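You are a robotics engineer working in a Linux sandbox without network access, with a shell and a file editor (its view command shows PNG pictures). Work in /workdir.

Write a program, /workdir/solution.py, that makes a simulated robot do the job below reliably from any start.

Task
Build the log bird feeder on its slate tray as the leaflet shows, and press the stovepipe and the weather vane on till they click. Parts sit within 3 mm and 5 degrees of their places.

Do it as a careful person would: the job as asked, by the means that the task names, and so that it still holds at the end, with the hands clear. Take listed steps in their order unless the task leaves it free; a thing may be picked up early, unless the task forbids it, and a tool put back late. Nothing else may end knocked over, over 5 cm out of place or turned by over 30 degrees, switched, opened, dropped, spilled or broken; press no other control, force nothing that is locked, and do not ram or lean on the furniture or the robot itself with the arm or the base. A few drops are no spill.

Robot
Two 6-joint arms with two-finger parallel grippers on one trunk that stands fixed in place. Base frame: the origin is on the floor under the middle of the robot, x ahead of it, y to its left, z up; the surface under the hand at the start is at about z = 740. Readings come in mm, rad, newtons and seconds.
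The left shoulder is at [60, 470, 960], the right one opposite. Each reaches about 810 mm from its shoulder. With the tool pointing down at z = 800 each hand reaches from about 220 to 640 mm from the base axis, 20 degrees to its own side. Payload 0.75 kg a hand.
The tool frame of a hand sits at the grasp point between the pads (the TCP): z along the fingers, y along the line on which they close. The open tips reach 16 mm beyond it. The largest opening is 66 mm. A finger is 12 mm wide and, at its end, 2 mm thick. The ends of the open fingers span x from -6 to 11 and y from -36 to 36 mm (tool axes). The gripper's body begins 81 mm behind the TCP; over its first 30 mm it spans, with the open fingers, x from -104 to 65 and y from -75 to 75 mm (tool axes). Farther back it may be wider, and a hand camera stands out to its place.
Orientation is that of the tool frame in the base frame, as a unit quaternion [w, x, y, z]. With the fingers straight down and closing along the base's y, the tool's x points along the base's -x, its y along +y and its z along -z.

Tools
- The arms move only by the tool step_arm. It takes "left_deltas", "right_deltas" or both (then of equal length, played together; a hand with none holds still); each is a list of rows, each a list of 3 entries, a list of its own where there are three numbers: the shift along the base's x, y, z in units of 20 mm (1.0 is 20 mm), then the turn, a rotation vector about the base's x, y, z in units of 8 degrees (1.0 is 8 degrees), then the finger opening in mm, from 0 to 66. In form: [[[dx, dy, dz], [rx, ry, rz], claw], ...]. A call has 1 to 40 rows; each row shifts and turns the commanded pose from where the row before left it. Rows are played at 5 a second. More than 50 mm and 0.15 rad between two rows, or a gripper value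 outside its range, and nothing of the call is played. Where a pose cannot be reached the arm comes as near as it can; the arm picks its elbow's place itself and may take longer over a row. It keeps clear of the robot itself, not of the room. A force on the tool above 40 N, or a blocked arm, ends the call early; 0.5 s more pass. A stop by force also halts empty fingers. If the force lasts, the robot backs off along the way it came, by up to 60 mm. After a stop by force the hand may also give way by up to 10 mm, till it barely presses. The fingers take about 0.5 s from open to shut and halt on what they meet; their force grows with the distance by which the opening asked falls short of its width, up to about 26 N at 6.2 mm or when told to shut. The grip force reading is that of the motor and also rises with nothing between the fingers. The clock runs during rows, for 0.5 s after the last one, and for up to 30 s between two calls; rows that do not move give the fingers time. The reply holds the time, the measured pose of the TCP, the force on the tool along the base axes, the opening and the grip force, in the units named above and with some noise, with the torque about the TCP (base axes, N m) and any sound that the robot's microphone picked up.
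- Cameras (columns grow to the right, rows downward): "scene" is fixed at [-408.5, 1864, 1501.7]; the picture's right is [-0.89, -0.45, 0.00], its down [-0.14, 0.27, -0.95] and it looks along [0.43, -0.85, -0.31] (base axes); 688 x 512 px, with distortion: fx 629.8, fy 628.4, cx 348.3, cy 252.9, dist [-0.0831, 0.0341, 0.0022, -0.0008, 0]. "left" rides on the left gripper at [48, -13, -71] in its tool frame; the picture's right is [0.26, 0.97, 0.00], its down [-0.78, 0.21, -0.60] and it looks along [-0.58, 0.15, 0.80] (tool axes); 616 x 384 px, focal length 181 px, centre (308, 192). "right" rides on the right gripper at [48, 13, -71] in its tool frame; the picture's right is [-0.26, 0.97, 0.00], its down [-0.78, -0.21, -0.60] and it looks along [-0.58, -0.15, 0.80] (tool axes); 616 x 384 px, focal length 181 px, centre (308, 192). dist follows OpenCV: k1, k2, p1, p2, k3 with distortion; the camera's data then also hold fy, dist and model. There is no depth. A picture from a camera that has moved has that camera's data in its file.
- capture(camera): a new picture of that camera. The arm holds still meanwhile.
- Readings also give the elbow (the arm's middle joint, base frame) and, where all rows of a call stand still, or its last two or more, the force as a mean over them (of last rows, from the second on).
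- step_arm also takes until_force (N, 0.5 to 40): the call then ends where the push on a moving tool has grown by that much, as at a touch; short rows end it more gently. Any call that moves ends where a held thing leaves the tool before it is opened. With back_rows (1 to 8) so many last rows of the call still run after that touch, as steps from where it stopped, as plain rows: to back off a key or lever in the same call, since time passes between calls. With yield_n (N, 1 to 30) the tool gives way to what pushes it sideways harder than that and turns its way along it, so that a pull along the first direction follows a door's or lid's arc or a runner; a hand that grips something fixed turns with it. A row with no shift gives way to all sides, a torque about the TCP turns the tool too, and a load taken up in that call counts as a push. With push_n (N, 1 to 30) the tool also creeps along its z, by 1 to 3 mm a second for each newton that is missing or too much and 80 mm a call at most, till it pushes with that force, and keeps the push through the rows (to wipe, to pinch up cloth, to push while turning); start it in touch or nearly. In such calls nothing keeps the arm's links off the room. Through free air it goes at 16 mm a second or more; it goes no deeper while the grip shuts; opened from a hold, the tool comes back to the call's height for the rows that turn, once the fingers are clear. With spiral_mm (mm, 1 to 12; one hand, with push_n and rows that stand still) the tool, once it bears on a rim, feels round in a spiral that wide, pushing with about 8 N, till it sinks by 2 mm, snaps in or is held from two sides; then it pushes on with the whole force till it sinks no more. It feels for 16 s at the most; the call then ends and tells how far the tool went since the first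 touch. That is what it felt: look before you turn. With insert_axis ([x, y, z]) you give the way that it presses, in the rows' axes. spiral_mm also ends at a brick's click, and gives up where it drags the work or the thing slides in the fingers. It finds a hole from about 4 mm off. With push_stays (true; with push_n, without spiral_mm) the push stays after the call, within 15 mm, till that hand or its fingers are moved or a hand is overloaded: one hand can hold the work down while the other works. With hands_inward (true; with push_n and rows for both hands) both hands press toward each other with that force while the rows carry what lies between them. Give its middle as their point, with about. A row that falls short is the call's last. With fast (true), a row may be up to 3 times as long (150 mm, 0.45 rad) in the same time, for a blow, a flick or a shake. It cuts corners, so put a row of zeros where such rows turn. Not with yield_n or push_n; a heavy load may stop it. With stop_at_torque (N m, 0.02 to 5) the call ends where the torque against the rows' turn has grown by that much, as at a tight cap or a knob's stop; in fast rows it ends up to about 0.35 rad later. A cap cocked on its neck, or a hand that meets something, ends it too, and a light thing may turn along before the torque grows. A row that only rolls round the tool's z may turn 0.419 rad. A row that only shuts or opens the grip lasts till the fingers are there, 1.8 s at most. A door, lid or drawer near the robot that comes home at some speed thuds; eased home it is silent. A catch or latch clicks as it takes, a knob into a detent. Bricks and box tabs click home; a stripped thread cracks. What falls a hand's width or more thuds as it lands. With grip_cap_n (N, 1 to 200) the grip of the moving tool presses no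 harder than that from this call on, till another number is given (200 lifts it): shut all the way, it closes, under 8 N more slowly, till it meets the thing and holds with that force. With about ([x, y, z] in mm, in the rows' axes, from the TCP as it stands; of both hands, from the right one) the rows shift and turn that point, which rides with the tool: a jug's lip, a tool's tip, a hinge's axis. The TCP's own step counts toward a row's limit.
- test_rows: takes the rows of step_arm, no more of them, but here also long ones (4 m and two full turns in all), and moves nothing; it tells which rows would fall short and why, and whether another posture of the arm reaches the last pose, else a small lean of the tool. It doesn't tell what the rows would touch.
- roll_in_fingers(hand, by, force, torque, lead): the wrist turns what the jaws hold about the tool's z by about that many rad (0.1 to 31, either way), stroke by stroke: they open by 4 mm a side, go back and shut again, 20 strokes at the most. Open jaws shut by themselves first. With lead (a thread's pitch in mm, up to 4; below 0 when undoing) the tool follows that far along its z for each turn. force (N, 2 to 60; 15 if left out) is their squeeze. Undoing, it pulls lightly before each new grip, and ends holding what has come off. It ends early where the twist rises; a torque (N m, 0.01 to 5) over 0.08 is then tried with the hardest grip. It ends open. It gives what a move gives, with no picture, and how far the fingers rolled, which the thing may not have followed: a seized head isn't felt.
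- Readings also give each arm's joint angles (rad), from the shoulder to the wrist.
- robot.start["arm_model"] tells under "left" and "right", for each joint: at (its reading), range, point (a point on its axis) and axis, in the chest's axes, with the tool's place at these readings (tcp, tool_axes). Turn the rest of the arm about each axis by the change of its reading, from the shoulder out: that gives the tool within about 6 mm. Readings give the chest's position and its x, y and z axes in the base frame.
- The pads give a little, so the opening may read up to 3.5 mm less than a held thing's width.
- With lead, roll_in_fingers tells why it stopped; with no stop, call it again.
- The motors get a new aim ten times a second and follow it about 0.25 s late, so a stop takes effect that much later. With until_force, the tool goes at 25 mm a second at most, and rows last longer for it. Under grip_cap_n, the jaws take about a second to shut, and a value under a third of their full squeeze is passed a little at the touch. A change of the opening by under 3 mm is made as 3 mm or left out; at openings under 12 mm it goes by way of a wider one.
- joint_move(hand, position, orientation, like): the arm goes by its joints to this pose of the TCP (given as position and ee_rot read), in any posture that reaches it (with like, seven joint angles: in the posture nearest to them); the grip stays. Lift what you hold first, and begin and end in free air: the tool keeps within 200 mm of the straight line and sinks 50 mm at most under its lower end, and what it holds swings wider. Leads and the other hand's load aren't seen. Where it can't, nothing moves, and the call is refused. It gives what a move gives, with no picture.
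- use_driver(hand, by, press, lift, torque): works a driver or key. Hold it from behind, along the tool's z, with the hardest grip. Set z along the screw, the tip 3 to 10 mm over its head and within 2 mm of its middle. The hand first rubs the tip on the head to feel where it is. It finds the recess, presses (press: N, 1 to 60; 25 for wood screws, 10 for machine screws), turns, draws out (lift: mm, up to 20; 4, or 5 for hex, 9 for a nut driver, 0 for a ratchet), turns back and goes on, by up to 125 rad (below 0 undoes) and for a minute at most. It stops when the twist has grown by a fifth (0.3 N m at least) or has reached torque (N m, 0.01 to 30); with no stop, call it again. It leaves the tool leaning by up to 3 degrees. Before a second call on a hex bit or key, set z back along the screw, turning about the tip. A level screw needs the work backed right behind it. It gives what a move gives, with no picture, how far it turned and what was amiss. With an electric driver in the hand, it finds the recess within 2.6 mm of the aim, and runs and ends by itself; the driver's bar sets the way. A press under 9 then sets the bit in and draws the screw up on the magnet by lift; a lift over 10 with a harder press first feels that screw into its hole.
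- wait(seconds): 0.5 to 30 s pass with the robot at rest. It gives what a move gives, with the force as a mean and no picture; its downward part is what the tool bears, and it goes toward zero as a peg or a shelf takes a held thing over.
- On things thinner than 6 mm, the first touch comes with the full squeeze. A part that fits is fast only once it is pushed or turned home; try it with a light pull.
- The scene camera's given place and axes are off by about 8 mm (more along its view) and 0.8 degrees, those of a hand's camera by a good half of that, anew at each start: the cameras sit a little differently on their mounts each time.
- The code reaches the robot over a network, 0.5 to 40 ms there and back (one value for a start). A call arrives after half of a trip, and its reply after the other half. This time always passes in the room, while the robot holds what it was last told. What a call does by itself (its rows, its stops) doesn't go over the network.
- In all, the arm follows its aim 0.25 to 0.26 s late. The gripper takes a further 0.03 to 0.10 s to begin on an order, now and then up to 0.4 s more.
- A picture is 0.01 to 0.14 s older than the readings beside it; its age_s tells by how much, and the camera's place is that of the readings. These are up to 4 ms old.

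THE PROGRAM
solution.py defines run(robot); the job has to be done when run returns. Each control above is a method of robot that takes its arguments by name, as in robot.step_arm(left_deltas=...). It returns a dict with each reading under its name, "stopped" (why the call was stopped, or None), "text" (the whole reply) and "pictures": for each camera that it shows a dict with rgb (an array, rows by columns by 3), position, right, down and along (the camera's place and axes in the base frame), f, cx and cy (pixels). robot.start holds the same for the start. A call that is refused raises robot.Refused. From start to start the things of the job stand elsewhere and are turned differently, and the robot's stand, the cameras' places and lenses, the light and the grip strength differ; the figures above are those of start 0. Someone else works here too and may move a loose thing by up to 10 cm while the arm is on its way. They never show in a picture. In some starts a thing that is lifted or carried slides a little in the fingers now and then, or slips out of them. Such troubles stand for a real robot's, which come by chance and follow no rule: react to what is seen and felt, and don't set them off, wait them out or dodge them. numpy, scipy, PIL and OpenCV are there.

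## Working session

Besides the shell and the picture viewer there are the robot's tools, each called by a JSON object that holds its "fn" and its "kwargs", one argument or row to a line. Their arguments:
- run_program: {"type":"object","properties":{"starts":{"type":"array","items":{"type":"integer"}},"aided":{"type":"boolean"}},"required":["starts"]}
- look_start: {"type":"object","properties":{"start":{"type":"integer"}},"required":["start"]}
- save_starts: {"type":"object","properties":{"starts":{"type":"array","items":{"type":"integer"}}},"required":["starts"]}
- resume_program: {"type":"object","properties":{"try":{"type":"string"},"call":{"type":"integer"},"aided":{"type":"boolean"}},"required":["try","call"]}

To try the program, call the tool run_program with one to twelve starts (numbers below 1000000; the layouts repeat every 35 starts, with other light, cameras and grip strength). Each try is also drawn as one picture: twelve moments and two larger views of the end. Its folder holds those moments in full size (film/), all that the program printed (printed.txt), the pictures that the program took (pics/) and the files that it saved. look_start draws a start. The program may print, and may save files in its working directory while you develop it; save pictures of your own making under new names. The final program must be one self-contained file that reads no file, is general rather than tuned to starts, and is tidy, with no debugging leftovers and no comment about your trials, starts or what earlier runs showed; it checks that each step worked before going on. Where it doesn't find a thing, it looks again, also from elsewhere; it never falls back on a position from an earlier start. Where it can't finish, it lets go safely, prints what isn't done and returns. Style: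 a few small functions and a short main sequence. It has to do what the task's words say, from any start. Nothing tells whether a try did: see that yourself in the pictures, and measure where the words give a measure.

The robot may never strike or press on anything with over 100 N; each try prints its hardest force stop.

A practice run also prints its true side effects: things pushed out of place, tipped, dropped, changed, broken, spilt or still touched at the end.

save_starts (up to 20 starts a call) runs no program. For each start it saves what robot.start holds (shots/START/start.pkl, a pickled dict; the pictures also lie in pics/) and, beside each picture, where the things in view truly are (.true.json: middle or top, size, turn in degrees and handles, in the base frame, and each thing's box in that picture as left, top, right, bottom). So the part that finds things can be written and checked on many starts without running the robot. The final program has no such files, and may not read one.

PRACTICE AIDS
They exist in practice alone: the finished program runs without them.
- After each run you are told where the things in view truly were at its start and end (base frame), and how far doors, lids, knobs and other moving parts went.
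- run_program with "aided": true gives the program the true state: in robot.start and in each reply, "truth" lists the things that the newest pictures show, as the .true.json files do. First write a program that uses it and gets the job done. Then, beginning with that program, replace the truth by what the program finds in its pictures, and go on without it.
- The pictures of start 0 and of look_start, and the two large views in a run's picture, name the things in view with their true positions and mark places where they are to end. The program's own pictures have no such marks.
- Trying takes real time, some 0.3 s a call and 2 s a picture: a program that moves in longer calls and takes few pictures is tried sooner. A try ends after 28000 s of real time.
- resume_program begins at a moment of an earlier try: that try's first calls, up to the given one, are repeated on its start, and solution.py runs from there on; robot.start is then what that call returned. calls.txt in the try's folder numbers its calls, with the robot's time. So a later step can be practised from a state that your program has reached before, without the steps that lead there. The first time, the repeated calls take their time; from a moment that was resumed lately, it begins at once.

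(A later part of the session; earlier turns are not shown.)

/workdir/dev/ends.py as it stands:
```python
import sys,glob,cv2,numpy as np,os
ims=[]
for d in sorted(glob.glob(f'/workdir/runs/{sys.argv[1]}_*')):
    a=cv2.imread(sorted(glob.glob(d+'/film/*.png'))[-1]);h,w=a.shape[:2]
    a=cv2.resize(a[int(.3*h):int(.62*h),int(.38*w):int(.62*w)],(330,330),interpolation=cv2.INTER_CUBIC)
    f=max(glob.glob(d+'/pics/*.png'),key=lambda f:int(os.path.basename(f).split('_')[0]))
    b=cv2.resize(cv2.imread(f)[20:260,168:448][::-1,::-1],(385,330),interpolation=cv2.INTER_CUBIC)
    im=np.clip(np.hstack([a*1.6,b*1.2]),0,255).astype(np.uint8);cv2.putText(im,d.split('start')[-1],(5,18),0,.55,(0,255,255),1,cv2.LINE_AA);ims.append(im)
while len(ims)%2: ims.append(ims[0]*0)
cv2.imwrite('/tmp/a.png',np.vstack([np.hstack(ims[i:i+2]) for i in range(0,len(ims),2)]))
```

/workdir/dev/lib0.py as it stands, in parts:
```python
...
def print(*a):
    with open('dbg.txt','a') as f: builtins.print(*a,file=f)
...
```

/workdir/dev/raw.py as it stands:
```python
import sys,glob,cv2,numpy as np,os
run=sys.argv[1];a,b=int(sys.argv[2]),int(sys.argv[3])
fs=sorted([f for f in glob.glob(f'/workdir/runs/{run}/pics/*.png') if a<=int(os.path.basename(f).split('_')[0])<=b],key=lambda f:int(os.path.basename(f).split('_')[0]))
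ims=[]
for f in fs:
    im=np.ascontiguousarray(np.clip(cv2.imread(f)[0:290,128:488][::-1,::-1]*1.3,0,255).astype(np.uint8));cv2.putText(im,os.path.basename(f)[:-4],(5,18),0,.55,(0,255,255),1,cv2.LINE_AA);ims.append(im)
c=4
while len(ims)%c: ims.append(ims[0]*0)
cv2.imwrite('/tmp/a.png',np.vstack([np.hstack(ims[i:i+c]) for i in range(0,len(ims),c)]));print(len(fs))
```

View /tmp/a.png

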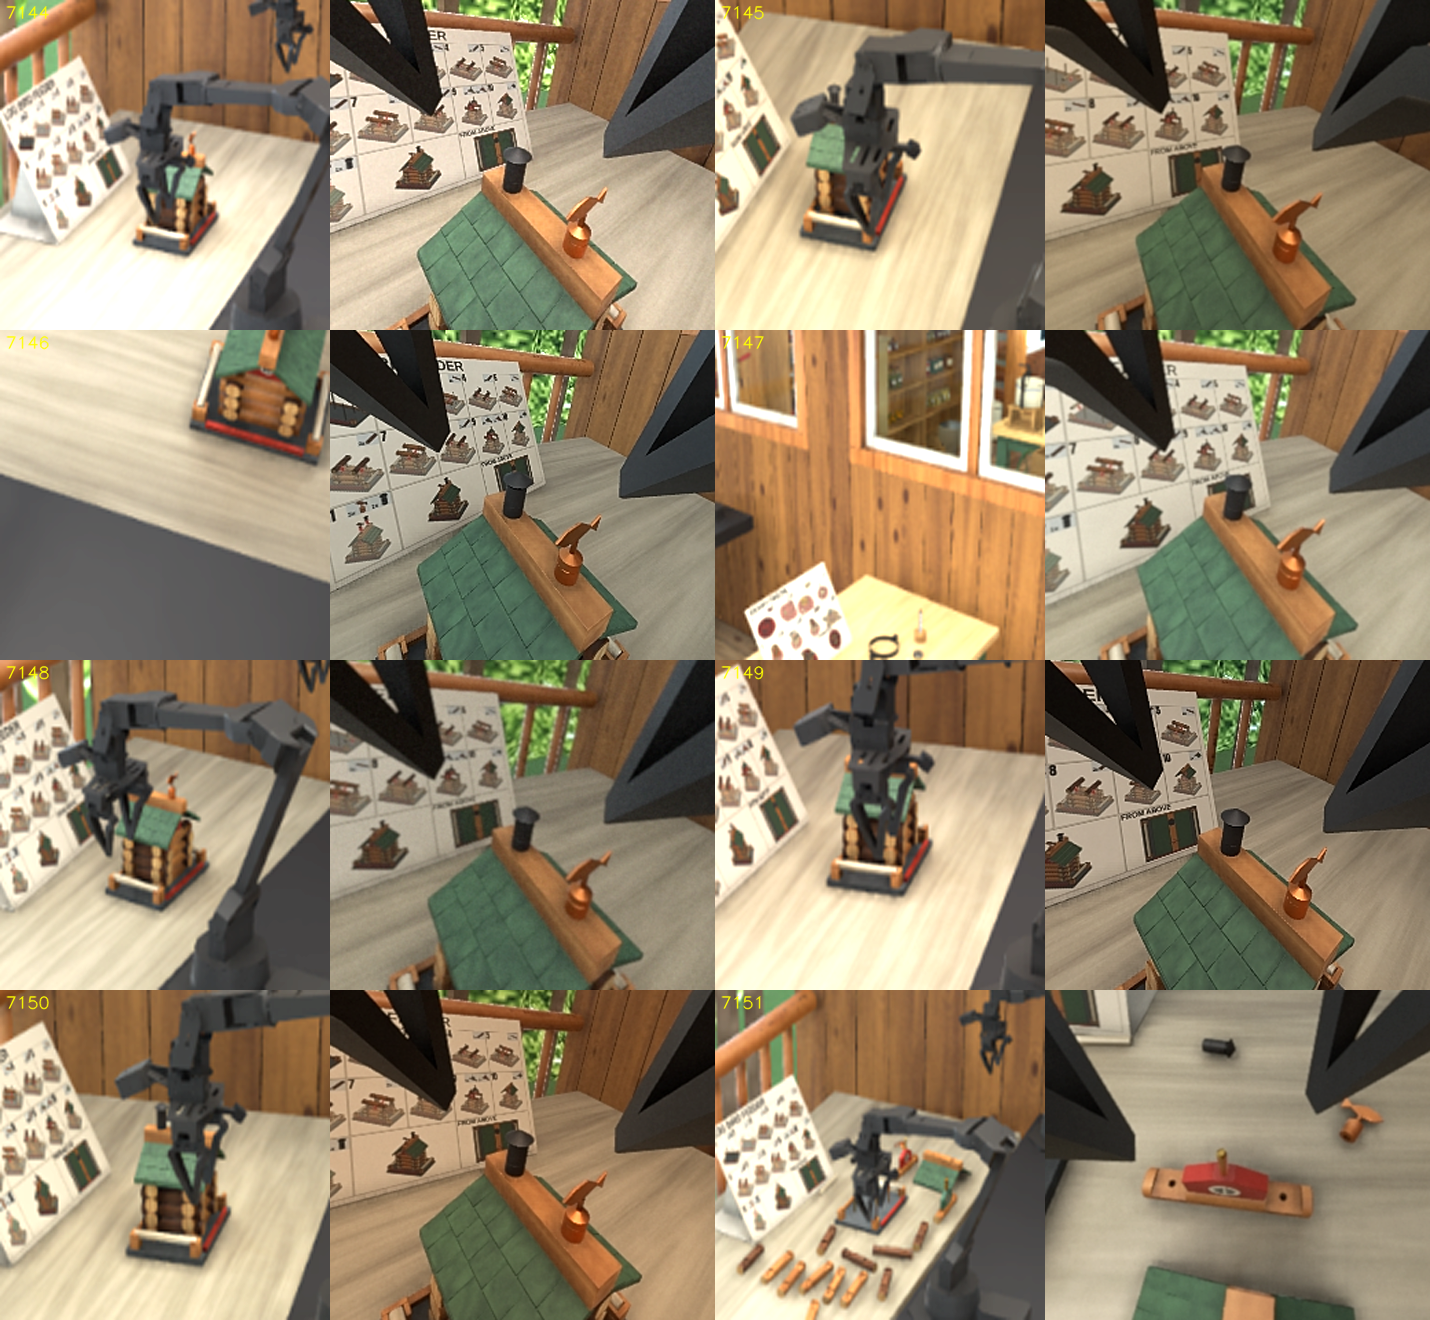

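{"fn": "run_program", "kwargs": {
  "starts": [7152,7153,7154,7155,7156,7157,7158,7159]
}}

```text
start 7152: the program ran to its end; ended at 1409 s after 659 calls; force stops 0; side effects: none; picture: runs/070_start7152/film.png
truly, at the start (base frame, mm): birch perch middle [300.0, -16.0, 746.0], turned -106.0 degrees; birch perch middle [363.0, -3.0, 746.0], turned 100.0 degrees; long log middle [326.0, 370.0, 752.0], turned -99.0 degrees; long log middle [379.0, 414.0, 752.0], turned -93.0 degrees; short log middle [327.0, 169.0, 752.0], turned -95.0 degrees; short log middle [382.0, 211.0, 752.0], turned -102.0 degrees; long log middle [427.0, 376.0, 752.0], turned -88.0 degrees; long log middle [479.0, 344.0, 752.0], turned -91.0 degrees; short log middle [434.0, 205.0, 752.0], turned -89.0 degrees; short log middle [524.0, 165.0, 752.0], turned 144.0 degrees; long log middle [534.0, 366.0, 752.0], turned -88.0 degrees; long log middle [720.0, 285.0, 752.0], turned 154.0 degrees; short log middle [559.0, 244.0, 752.0], turned -178.0 degrees; short log middle [640.0, 396.0, 752.0], turned -117.0 degrees; red gable middle [529.0, -193.0, 789.0], turned -89.0 degrees; green gable middle [572.0, -260.0, 789.0], turned -88.0 degrees
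truly, at the end (base frame, mm): birch perch middle [508.0, -98.0, 776.0], turned 180.0 degrees; birch perch middle [510.0, 88.0, 776.0], turned 180.0 degrees; long log middle [545.0, -5.0, 789.0], turned 91.0 degrees; long log middle [545.0, -5.0, 813.0], turned 90.0 degrees; short log middle [510.0, -50.0, 778.0], turned 180.0 degrees; short log middle [511.0, 40.0, 778.0], turned 180.0 degrees; long log middle [475.0, -5.0, 789.0], turned 89.0 degrees; long log middle [474.0, -4.0, 766.0], turned -90.0 degrees; short log middle [510.0, -50.0, 801.0], turned 0.0 degrees; long log middle [546.0, -5.0, 766.0], turned -90.0 degrees; long log middle [475.0, -5.0, 813.0], turned 90.0 degrees; short log middle [510.0, -50.0, 825.0], turned 0.0 degrees; red gable middle [476.0, -5.0, 875.0], turned -90.0 degrees; shingled roof middle [511.0, -5.0, 882.0], turned -90.0 degrees; stovepipe middle [545.0, -6.0, 936.0], turned -96.0 degrees; fish weather vane middle [476.0, -6.0, 938.0], turned -90.0 degrees
The roof sits 0.8 mm and 0.9 degrees off.
The pipe sits 0.4 mm and 0.3 degrees off.
The vane sits 0.9 mm and 0.8 degrees off.

start 7153: the program ran to its end; ended at 1191 s after 555 calls; force stops 0; side effects: none; picture: runs/070_start7153/film.png
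truly, at the start (base frame, mm): birch perch middle [262.0, 134.0, 746.0], turned 103.0 degrees; birch perch middle [328.0, 217.0, 746.0], turned -112.0 degrees; long log middle [248.0, 597.0, 752.0], turned 101.0 degrees; long log middle [319.0, 533.0, 752.0], turned -104.0 degrees; short log middle [252.0, 299.0, 752.0], turned -89.0 degrees; short log middle [319.0, 352.0, 752.0], turned -113.0 degrees; long log middle [390.0, 507.0, 752.0], turned -89.0 degrees; long log middle [443.0, 542.0, 752.0], turned -99.0 degrees; short log middle [417.0, 359.0, 752.0], turned -83.0 degrees; short log middle [685.0, 489.0, 752.0], turned 9.0 degrees; long log middle [504.0, 542.0, 752.0], turned -87.0 degrees; long log middle [553.0, 540.0, 752.0], turned -85.0 degrees; short log middle [621.0, 230.0, 752.0], turned 66.0 degrees; short log middle [556.0, 363.0, 752.0], turned -108.0 degrees; red gable middle [473.0, -55.0, 789.0], turned -111.0 degrees; green gable middle [587.0, 9.0, 789.0], turned -105.0 degrees
truly, at the end (base frame, mm): birch perch middle [455.0, 242.0, 776.0], turned 180.0 degrees; birch perch middle [455.0, 57.0, 776.0], turned 180.0 degrees; long log middle [420.0, 150.0, 813.0], turned 89.0 degrees; long log middle [490.0, 151.0, 813.0], turned -91.0 degrees; short log middle [455.0, 106.0, 825.0], turned 180.0 degrees; short log middle [455.0, 104.0, 801.0], turned 179.0 degrees; long log middle [420.0, 150.0, 789.0], turned -90.0 degrees; long log middle [491.0, 151.0, 766.0], turned 90.0 degrees; short log middle [455.0, 195.0, 778.0], turned 0.0 degrees; short log middle [456.0, 195.0, 801.0], turned 180.0 degrees; long log middle [421.0, 150.0, 766.0], turned 90.0 degrees; long log middle [490.0, 150.0, 790.0], turned -90.0 degrees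; short log middle [455.0, 196.0, 825.0], turned 180.0 degrees; short log middle [456.0, 106.0, 778.0], turned -180.0 degrees; red gable middle [420.0, 151.0, 875.0], turned -90.0 degrees; green gable middle [490.0, 151.0, 875.0], turned -90.0 degrees
The roof sits 0.6 mm and 0.4 degrees off.
The pipe sits 0.7 mm and 0.3 degrees off.
The vane sits 0.6 mm and 1.3 degrees off.

start 7154: the program ran to its end; ended at 1394 s after 617 calls; force stops 0; side effects: none; picture: runs/070_start7154/film.png
truly, at the start (base frame, mm): birch perch middle [260.0, -176.0, 746.0], turned -57.0 degrees; birch perch middle [263.0, -40.0, 746.0], turned -109.0 degrees; long log middle [274.0, 268.0, 752.0], turned -88.0 degrees; long log middle [419.0, 414.0, 752.0], turned -129.0 degrees; short log middle [251.0, 126.0, 752.0], turned -98.0 degrees; short log middle [314.0, 121.0, 752.0], turned -76.0 degrees; long log middle [376.0, 270.0, 752.0], turned -72.0 degrees; long log middle [474.0, 266.0, 752.0], turned -89.0 degrees; short log middle [386.0, 98.0, 752.0], turned -89.0 degrees; short log middle [435.0, 83.0, 752.0], turned -86.0 degrees; long log middle [575.0, 202.0, 752.0], turned 85.0 degrees; long log middle [680.0, 306.0, 752.0], turned 99.0 degrees; short log middle [504.0, 82.0, 752.0], turned -98.0 degrees; short log middle [580.0, -68.0, 752.0], turned 113.0 degrees; red gable middle [481.0, -354.0, 789.0], turned -84.0 degrees; green gable middle [573.0, -301.0, 789.0], turned -118.0 degrees
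truly, at the end (base frame, mm): birch perch middle [455.0, -193.0, 776.0], turned 0.0 degrees; birch perch middle [455.0, -7.0, 776.0], turned 0.0 degrees; long log middle [490.0, -100.0, 813.0], turned -90.0 degrees; long log middle [421.0, -100.0, 766.0], turned -90.0 degrees; short log middle [456.0, -145.0, 801.0], turned -180.0 degrees; short log middle [455.0, -145.0, 778.0], turned -180.0 degrees; long log middle [491.0, -101.0, 789.0], turned 90.0 degrees; long log middle [490.0, -101.0, 766.0], turned -90.0 degrees; short log middle [455.0, -56.0, 778.0], turned -180.0 degrees; short log middle [454.0, -145.0, 825.0], turned -180.0 degrees; long log middle [421.0, -101.0, 789.0], turned 90.0 degrees; long log middle [420.0, -101.0, 813.0], turned 90.0 degrees; short log middle [455.0, -56.0, 801.0], turned 0.0 degrees; short log middle [455.0, -55.0, 825.0], turned 0.0 degrees; red gable middle [419.0, -101.0, 875.0], turned -90.0 degrees; shingled roof middle [454.0, -101.0, 882.0], turned -90.0 degrees
The roof sits 0.5 mm and 0.3 degrees off.
The pipe sits 0.5 mm and 0.7 degrees off.
The vane sits 0.3 mm and 0.9 degrees off.

start 7155: the program ran to its end; ended at 1417 s after 637 calls; force stops 0; side effects: none; picture: runs/070_start7155/film.png
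truly, at the start (base frame, mm): birch perch middle [249.0, -38.0, 746.0], turned -85.0 degrees; birch perch middle [282.0, -255.0, 746.0], turned 29.0 degrees; long log middle [252.0, 207.0, 752.0], turned -100.0 degrees; long log middle [314.0, 261.0, 752.0], turned -89.0 degrees; short log middle [327.0, 69.0, 752.0], turned -94.0 degrees; short log middle [316.0, -80.0, 752.0], turned 108.0 degrees; long log middle [381.0, 254.0, 752.0], turned -74.0 degrees; long log middle [441.0, 215.0, 752.0], turned -92.0 degrees; short log middle [393.0, 107.0, 752.0], turned -90.0 degrees; short log middle [442.0, 31.0, 752.0], turned -97.0 degrees; long log middle [517.0, 191.0, 752.0], turned -124.0 degrees; long log middle [633.0, 238.0, 752.0], turned -68.0 degrees; short log middle [616.0, 69.0, 752.0], turned 77.0 degrees; short log middle [535.0, 33.0, 752.0], turned -90.0 degrees; red gable middle [448.0, -403.0, 789.0], turned -69.0 degrees; green gable middle [616.0, -270.0, 789.0], turned -90.0 degrees
truly, at the end (base frame, mm): birch perch middle [455.0, -60.0, 776.0], turned -180.0 degrees; birch perch middle [456.0, -246.0, 776.0], turned 1.0 degrees; long log middle [421.0, -154.0, 813.0], turned -90.0 degrees; long log middle [491.0, -153.0, 813.0], turned -89.0 degrees; short log middle [456.0, -108.0, 778.0], turned -180.0 degrees; short log middle [457.0, -197.0, 778.0], turned 1.0 degrees; long log middle [492.0, -153.0, 766.0], turned -90.0 degrees; long log middle [422.0, -154.0, 766.0], turned -90.0 degrees; short log middle [456.0, -108.0, 801.0], turned -179.0 degrees; short log middle [457.0, -198.0, 801.0], turned -179.0 degrees; long log middle [491.0, -153.0, 789.0], turned -90.0 degrees; long log middle [421.0, -153.0, 789.0], turned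 -90.0 degrees; short log middle [455.0, -108.0, 825.0], turned 1.0 degrees; short log middle [456.0, -198.0, 825.0], turned -180.0 degrees; red gable middle [421.0, -154.0, 875.0], turned -89.0 degrees; shingled roof middle [456.0, -154.0, 882.0], turned -90.0 degrees
The roof sits 1.5 mm and 0.7 degrees off.
The pipe sits 0.5 mm and 0.5 degrees off.
The vane sits 0.3 mm and 1.2 degrees off.

start 7156: the program ran to its end; ended at 1295 s after 581 calls; force stops 0; side effects: none; picture: runs/070_start7156/film.png
truly, at the start (base frame, mm): birch perch middle [597.0, -117.0, 746.0], turned -49.0 degrees; birch perch middle [337.0, -70.0, 746.0], turned 95.0 degrees; long log middle [251.0, 326.0, 752.0], turned -80.0 degrees; long log middle [330.0, 304.0, 752.0], turned -90.0 degrees; short log middle [264.0, 165.0, 752.0], turned -82.0 degrees; short log middle [382.0, 129.0, 752.0], turned -83.0 degrees; long log middle [369.0, 276.0, 752.0], turned -90.0 degrees; long log middle [430.0, 310.0, 752.0], turned 89.0 degrees; short log middle [579.0, 142.0, 752.0], turned -67.0 degrees; short log middle [438.0, 163.0, 752.0], turned -100.0 degrees; long log middle [483.0, 356.0, 752.0], turned -100.0 degrees; long log middle [566.0, 328.0, 752.0], turned -94.0 degrees; short log middle [509.0, 144.0, 752.0], turned -89.0 degrees; short log middle [700.0, 280.0, 752.0], turned -43.0 degrees; red gable middle [460.0, -265.0, 789.0], turned -90.0 degrees; green gable middle [515.0, -316.0, 789.0], turned -79.0 degrees
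truly, at the end (base frame, mm): birch perch middle [454.0, 43.0, 776.0], turned -180.0 degrees; birch perch middle [455.0, -144.0, 776.0], turned 180.0 degrees; long log middle [420.0, -51.0, 813.0], turned 90.0 degrees; long log middle [491.0, -51.0, 813.0], turned 90.0 degrees; short log middle [456.0, -96.0, 778.0], turned -180.0 degrees; short log middle [455.0, -96.0, 801.0], turned -180.0 degrees; long log middle [421.0, -51.0, 789.0], turned 90.0 degrees; long log middle [491.0, -51.0, 789.0], turned 90.0 degrees; short log middle [454.0, -95.0, 825.0], turned -180.0 degrees; short log middle [456.0, -5.0, 778.0], turned 0.0 degrees; long log middle [490.0, -51.0, 766.0], turned -91.0 degrees; long log middle [419.0, -49.0, 766.0], turned -90.0 degrees; short log middle [456.0, -6.0, 801.0], turned 0.0 degrees; red gable middle [419.0, -51.0, 875.0], turned 90.0 degrees; green gable middle [489.0, -51.0, 875.0], turned -90.0 degrees; shingled roof middle [454.0, -51.0, 882.0], turned -90.0 degrees
The roof sits 0.7 mm and 0.6 degrees off.
The pipe sits 0.7 mm and 0.8 degrees off.
The vane sits 0.4 mm and 0.6 degrees off.

start 7157: the program ran to its end; ended at 1376 s after 611 calls; force stops 0; side effects: none; picture: runs/070_start7157/film.png
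truly, at the start (base frame, mm): birch perch middle [272.0, -56.0, 746.0], turned -71.0 degrees; birch perch middle [339.0, -47.0, 746.0], turned -105.0 degrees; long log middle [451.0, 389.0, 752.0], turned 110.0 degrees; long log middle [662.0, 358.0, 752.0], turned 55.0 degrees; short log middle [309.0, 122.0, 752.0], turned -83.0 degrees; short log middle [339.0, 274.0, 752.0], turned -87.0 degrees; long log middle [278.0, 359.0, 752.0], turned -96.0 degrees; long log middle [497.0, 202.0, 752.0], turned 75.0 degrees; short log middle [388.0, 235.0, 752.0], turned -85.0 degrees; short log middle [441.0, 192.0, 752.0], turned -90.0 degrees; long log middle [361.0, 455.0, 752.0], turned 93.0 degrees; long log middle [630.0, 185.0, 752.0], turned -89.0 degrees; short log middle [603.0, -156.0, 752.0], turned 108.0 degrees; short log middle [569.0, 185.0, 752.0], turned -87.0 degrees; red gable middle [449.0, -207.0, 789.0], turned -93.0 degrees; green gable middle [509.0, -210.0, 789.0], turned -97.0 degrees
truly, at the end (base frame, mm): birch perch middle [450.0, -88.0, 776.0], turned 0.0 degrees; birch perch middle [452.0, 98.0, 776.0], turned 180.0 degrees; long log middle [416.0, 4.0, 766.0], turned -90.0 degrees; long log middle [485.0, 5.0, 813.0], turned -90.0 degrees; short log middle [450.0, -39.0, 778.0], turned 180.0 degrees; short log middle [450.0, 50.0, 778.0], turned 180.0 degrees; long log middle [415.0, 5.0, 789.0], turned 90.0 degrees; long log middle [485.0, 4.0, 766.0], turned 90.0 degrees; short log middle [450.0, 50.0, 801.0], turned 180.0 degrees; short log middle [450.0, -40.0, 801.0], turned 0.0 degrees; long log middle [485.0, 4.0, 789.0], turned 90.0 degrees; long log middle [415.0, 5.0, 813.0], turned -90.0 degrees; short log middle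 [450.0, -40.0, 825.0], turned 0.0 degrees; red gable middle [416.0, 5.0, 875.0], turned -90.0 degrees; shingled roof middle [452.0, 5.0, 882.0], turned -91.0 degrees; stovepipe middle [486.0, 4.0, 936.0], turned 133.0 degrees
The roof sits 0.6 mm and 0.9 degrees off.
The pipe sits 0.6 mm and 0.5 degrees off.
The vane sits 0.6 mm and 0.5 degrees off.

start 7158: the program ran to its end; ended at 1117 s after 506 calls; force stops 0; side effects: none; picture: runs/070_start7158/film.png
truly, at the start (base frame, mm): birch perch middle [268.0, 117.0, 746.0], turned -121.0 degrees; birch perch middle [286.0, -2.0, 746.0], turned 10.0 degrees; long log middle [262.0, 443.0, 752.0], turned 68.0 degrees; long log middle [327.0, 415.0, 752.0], turned -91.0 degrees; short log middle [259.0, 261.0, 752.0], turned -92.0 degrees; short log middle [335.0, 246.0, 752.0], turned -97.0 degrees; long log middle [385.0, 464.0, 752.0], turned 83.0 degrees; long log middle [441.0, 415.0, 752.0], turned -92.0 degrees; short log middle [384.0, 255.0, 752.0], turned -89.0 degrees; short log middle [538.0, 208.0, 752.0], turned -28.0 degrees; long log middle [497.0, 330.0, 752.0], turned 91.0 degrees; long log middle [646.0, 475.0, 752.0], turned -57.0 degrees; short log middle [594.0, 84.0, 752.0], turned 112.0 degrees; short log middle [698.0, 339.0, 752.0], turned 35.0 degrees; red gable middle [486.0, -147.0, 789.0], turned -110.0 degrees; green gable middle [576.0, -90.0, 789.0], turned -99.0 degrees
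truly, at the end (base frame, mm): birch perch middle [455.0, 144.0, 776.0], turned 180.0 degrees; birch perch middle [455.0, -43.0, 776.0], turned 0.0 degrees; long log middle [419.0, 51.0, 813.0], turned 90.0 degrees; long log middle [489.0, 51.0, 813.0], turned 90.0 degrees; short log middle [454.0, 96.0, 801.0], turned 180.0 degrees; short log middle [454.0, 96.0, 778.0], turned 180.0 degrees; long log middle [489.0, 51.0, 766.0], turned 90.0 degrees; long log middle [419.0, 51.0, 766.0], turned -90.0 degrees; short log middle [454.0, 5.0, 778.0], turned 180.0 degrees; short log middle [454.0, 5.0, 801.0], turned -1.0 degrees; long log middle [489.0, 51.0, 789.0], turned -90.0 degrees; long log middle [419.0, 51.0, 789.0], turned -90.0 degrees; short log middle [454.0, 96.0, 825.0], turned 180.0 degrees; short log middle [454.0, 6.0, 825.0], turned 0.0 degrees; red gable middle [420.0, 51.0, 875.0], turned -90.0 degrees; green gable middle [491.0, 51.0, 875.0], turned -90.0 degrees
The roof sits 1.0 mm and 0.8 degrees off.
The pipe sits 0.4 mm and 0.6 degrees off.
The vane sits 0.4 mm and 0.6 degrees off.

start 7159: the program ran to its end; ended at 1273 s after 581 calls; force stops 0; side effects: none; picture: runs/070_start7159/film.png
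truly, at the start (base frame, mm): birch perch middle [251.0, -77.0, 746.0], turned -112.0 degrees; birch perch middle [343.0, -70.0, 746.0], turned 95.0 degrees; long log middle [268.0, 337.0, 752.0], turned -102.0 degrees; long log middle [353.0, 338.0, 752.0], turned -89.0 degrees; short log middle [262.0, 95.0, 752.0], turned -103.0 degrees; short log middle [340.0, 149.0, 752.0], turned -87.0 degrees; long log middle [604.0, 439.0, 752.0], turned -77.0 degrees; long log middle [423.0, 320.0, 752.0], turned -96.0 degrees; short log middle [413.0, 149.0, 752.0], turned -105.0 degrees; short log middle [513.0, 182.0, 752.0], turned 164.0 degrees; long log middle [511.0, 295.0, 752.0], turned -68.0 degrees; long log middle [612.0, 285.0, 752.0], turned 127.0 degrees; short log middle [595.0, -48.0, 752.0], turned -88.0 degrees; short log middle [522.0, 103.0, 752.0], turned 162.0 degrees; red gable middle [485.0, -294.0, 789.0], turned -106.0 degrees; green gable middle [404.0, -280.0, 789.0], turned -75.0 degrees
truly, at the end (base frame, mm): birch perch middle [455.0, -143.0, 776.0], turned 0.0 degrees; birch perch middle [454.0, 43.0, 776.0], turned 179.0 degrees; long log middle [420.0, -48.0, 813.0], turned 90.0 degrees; long log middle [490.0, -49.0, 766.0], turned -91.0 degrees; short log middle [455.0, -94.0, 778.0], turned 179.0 degrees; short log middle [455.0, -94.0, 801.0], turned 180.0 degrees; long log middle [490.0, -49.0, 813.0], turned -90.0 degrees; long log middle [419.0, -48.0, 766.0], turned -90.0 degrees; short log middle [455.0, -4.0, 778.0], turned 0.0 degrees; short log middle [455.0, -94.0, 825.0], turned 0.0 degrees; long log middle [490.0, -49.0, 789.0], turned -91.0 degrees; long log middle [420.0, -48.0, 789.0], turned 89.0 degrees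; short log middle [455.0, -4.0, 825.0], turned 180.0 degrees; short log middle [455.0, -4.0, 801.0], turned 180.0 degrees; red gable middle [420.0, -48.0, 875.0], turned 90.0 degrees; green gable middle [490.0, -49.0, 875.0], turned 89.0 degrees
The roof sits 0.4 mm and 0.7 degrees off.
The pipe sits 0.9 mm and 0.5 degrees off.
The vane sits 0.5 mm and 0.4 degrees off.
```

```bash
cd /workdir && cmp solution.py dev/final_e.py && echo same && ls runs | tail -12 && for d in runs/070_*; do echo $d joint_moves $(grep -c joint_move $d/calls.txt); done && python dev/ends.py 070
```

```text
same
066_start7151
067_start7151
068_start7151
069_start7151
070_start7152
070_start7153
070_start7154
070_start7155
070_start7156
070_start7157
070_start7158
070_start7159
runs/070_start7152 joint_moves 2
runs/070_start7153 joint_moves 2
runs/070_start7154 joint_moves 2
runs/070_start7155 joint_moves 2
runs/070_start7156 joint_moves 2
runs/070_start7157 joint_moves 3
runs/070_start7158 joint_moves 2
runs/070_start7159 joint_moves 2
```

View /tmp/a.png

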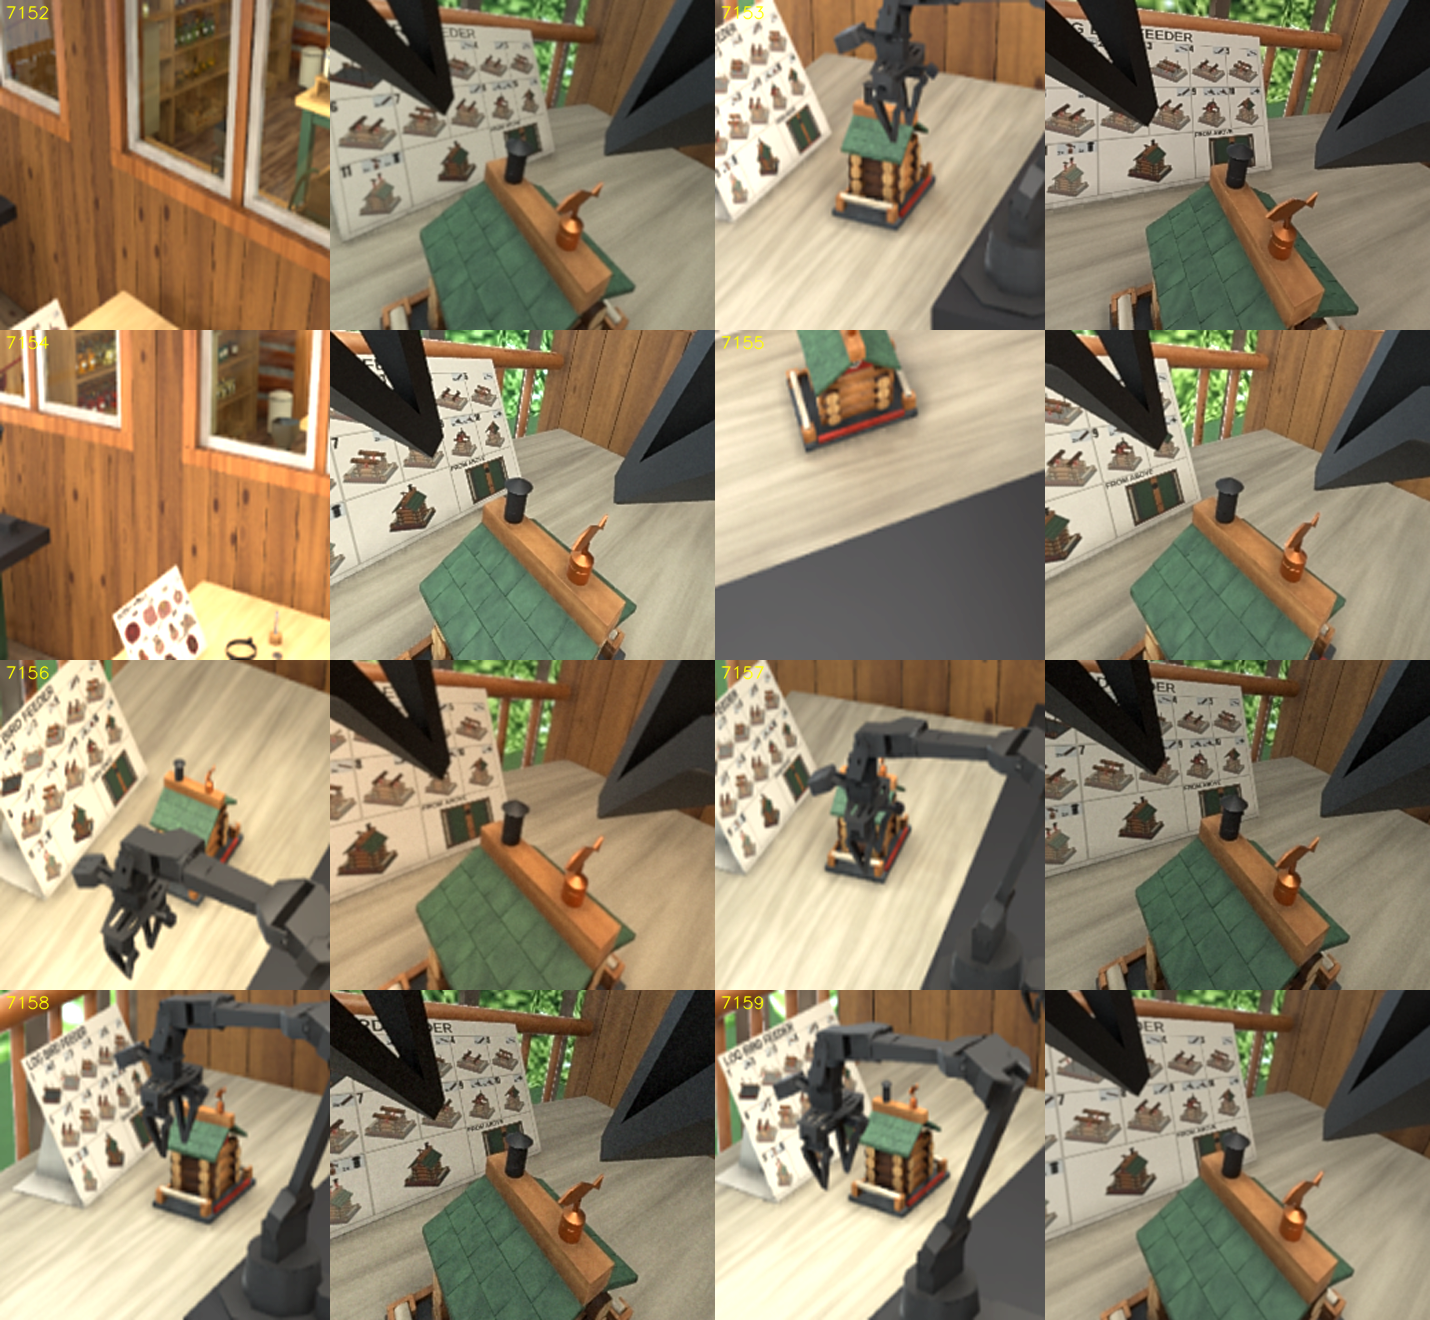

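```bash
cd /workdir && cat > dev/around.py <<'E'
"pictures around each extra joint_move of a run"
import sys,glob,os,subprocess
run=sys.argv[1];k=int(sys.argv[2]) if len(sys.argv)>2 else 0
L=[l.split() for l in open(f'/workdir/runs/{run}/calls.txt') if l.split() and l.split()[0].isdigit()]
caps=[int(l[0]) for l in L if l[3]=='capture'];jm=[int(l[0]) for l in L if l[3]=='joint_move'][2:]
pics=sorted({int(os.path.basename(f).split('_')[0]) for f in glob.glob(f'/workdir/runs/{run}/pics/*_[lr]*.png')})[1:]
print(len(caps),len(pics),jm)
i=sum(c<jm[k] for c in caps);print([(c,p) for c,p in zip(caps,pics)][i-4:i+8]);print([' '.join(l) for l in L if abs(int(l[0])-jm[k])<9])
subprocess.run(['python','/workdir/dev/raw.py',run,str(pics[i-4]),str(pics[min(i+7,len(pics)-1)])])
E
python dev/around.py 070_start7157
```

```text
12
187 187 [531]
[(501, 553), (509, 562), (511, 564), (523, 576), (533, 586), (540, 593), (542, 596), (547, 601), (554, 608), (556, 610), (564, 618), (568, 622)]
['523 1193.5 s capture', '524 1196.6 s step_arm', '525 1197.5 s step_arm', '526 1198.5 s step_arm', '527 1199.4 s step_arm', '528 1201.5 s step_arm', '529 1203.0 s step_arm', '530 1204.7 s step_arm', '531 1207.1 s joint_move', '532 1209.1 s step_arm', '533 1209.1 s capture', '534 1212.1 s step_arm', '535 1213.1 s step_arm', '536 1214.0 s step_arm', '537 1214.9 s step_arm', '538 1216.5 s step_arm', '539 1218.4 s step_arm']
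```

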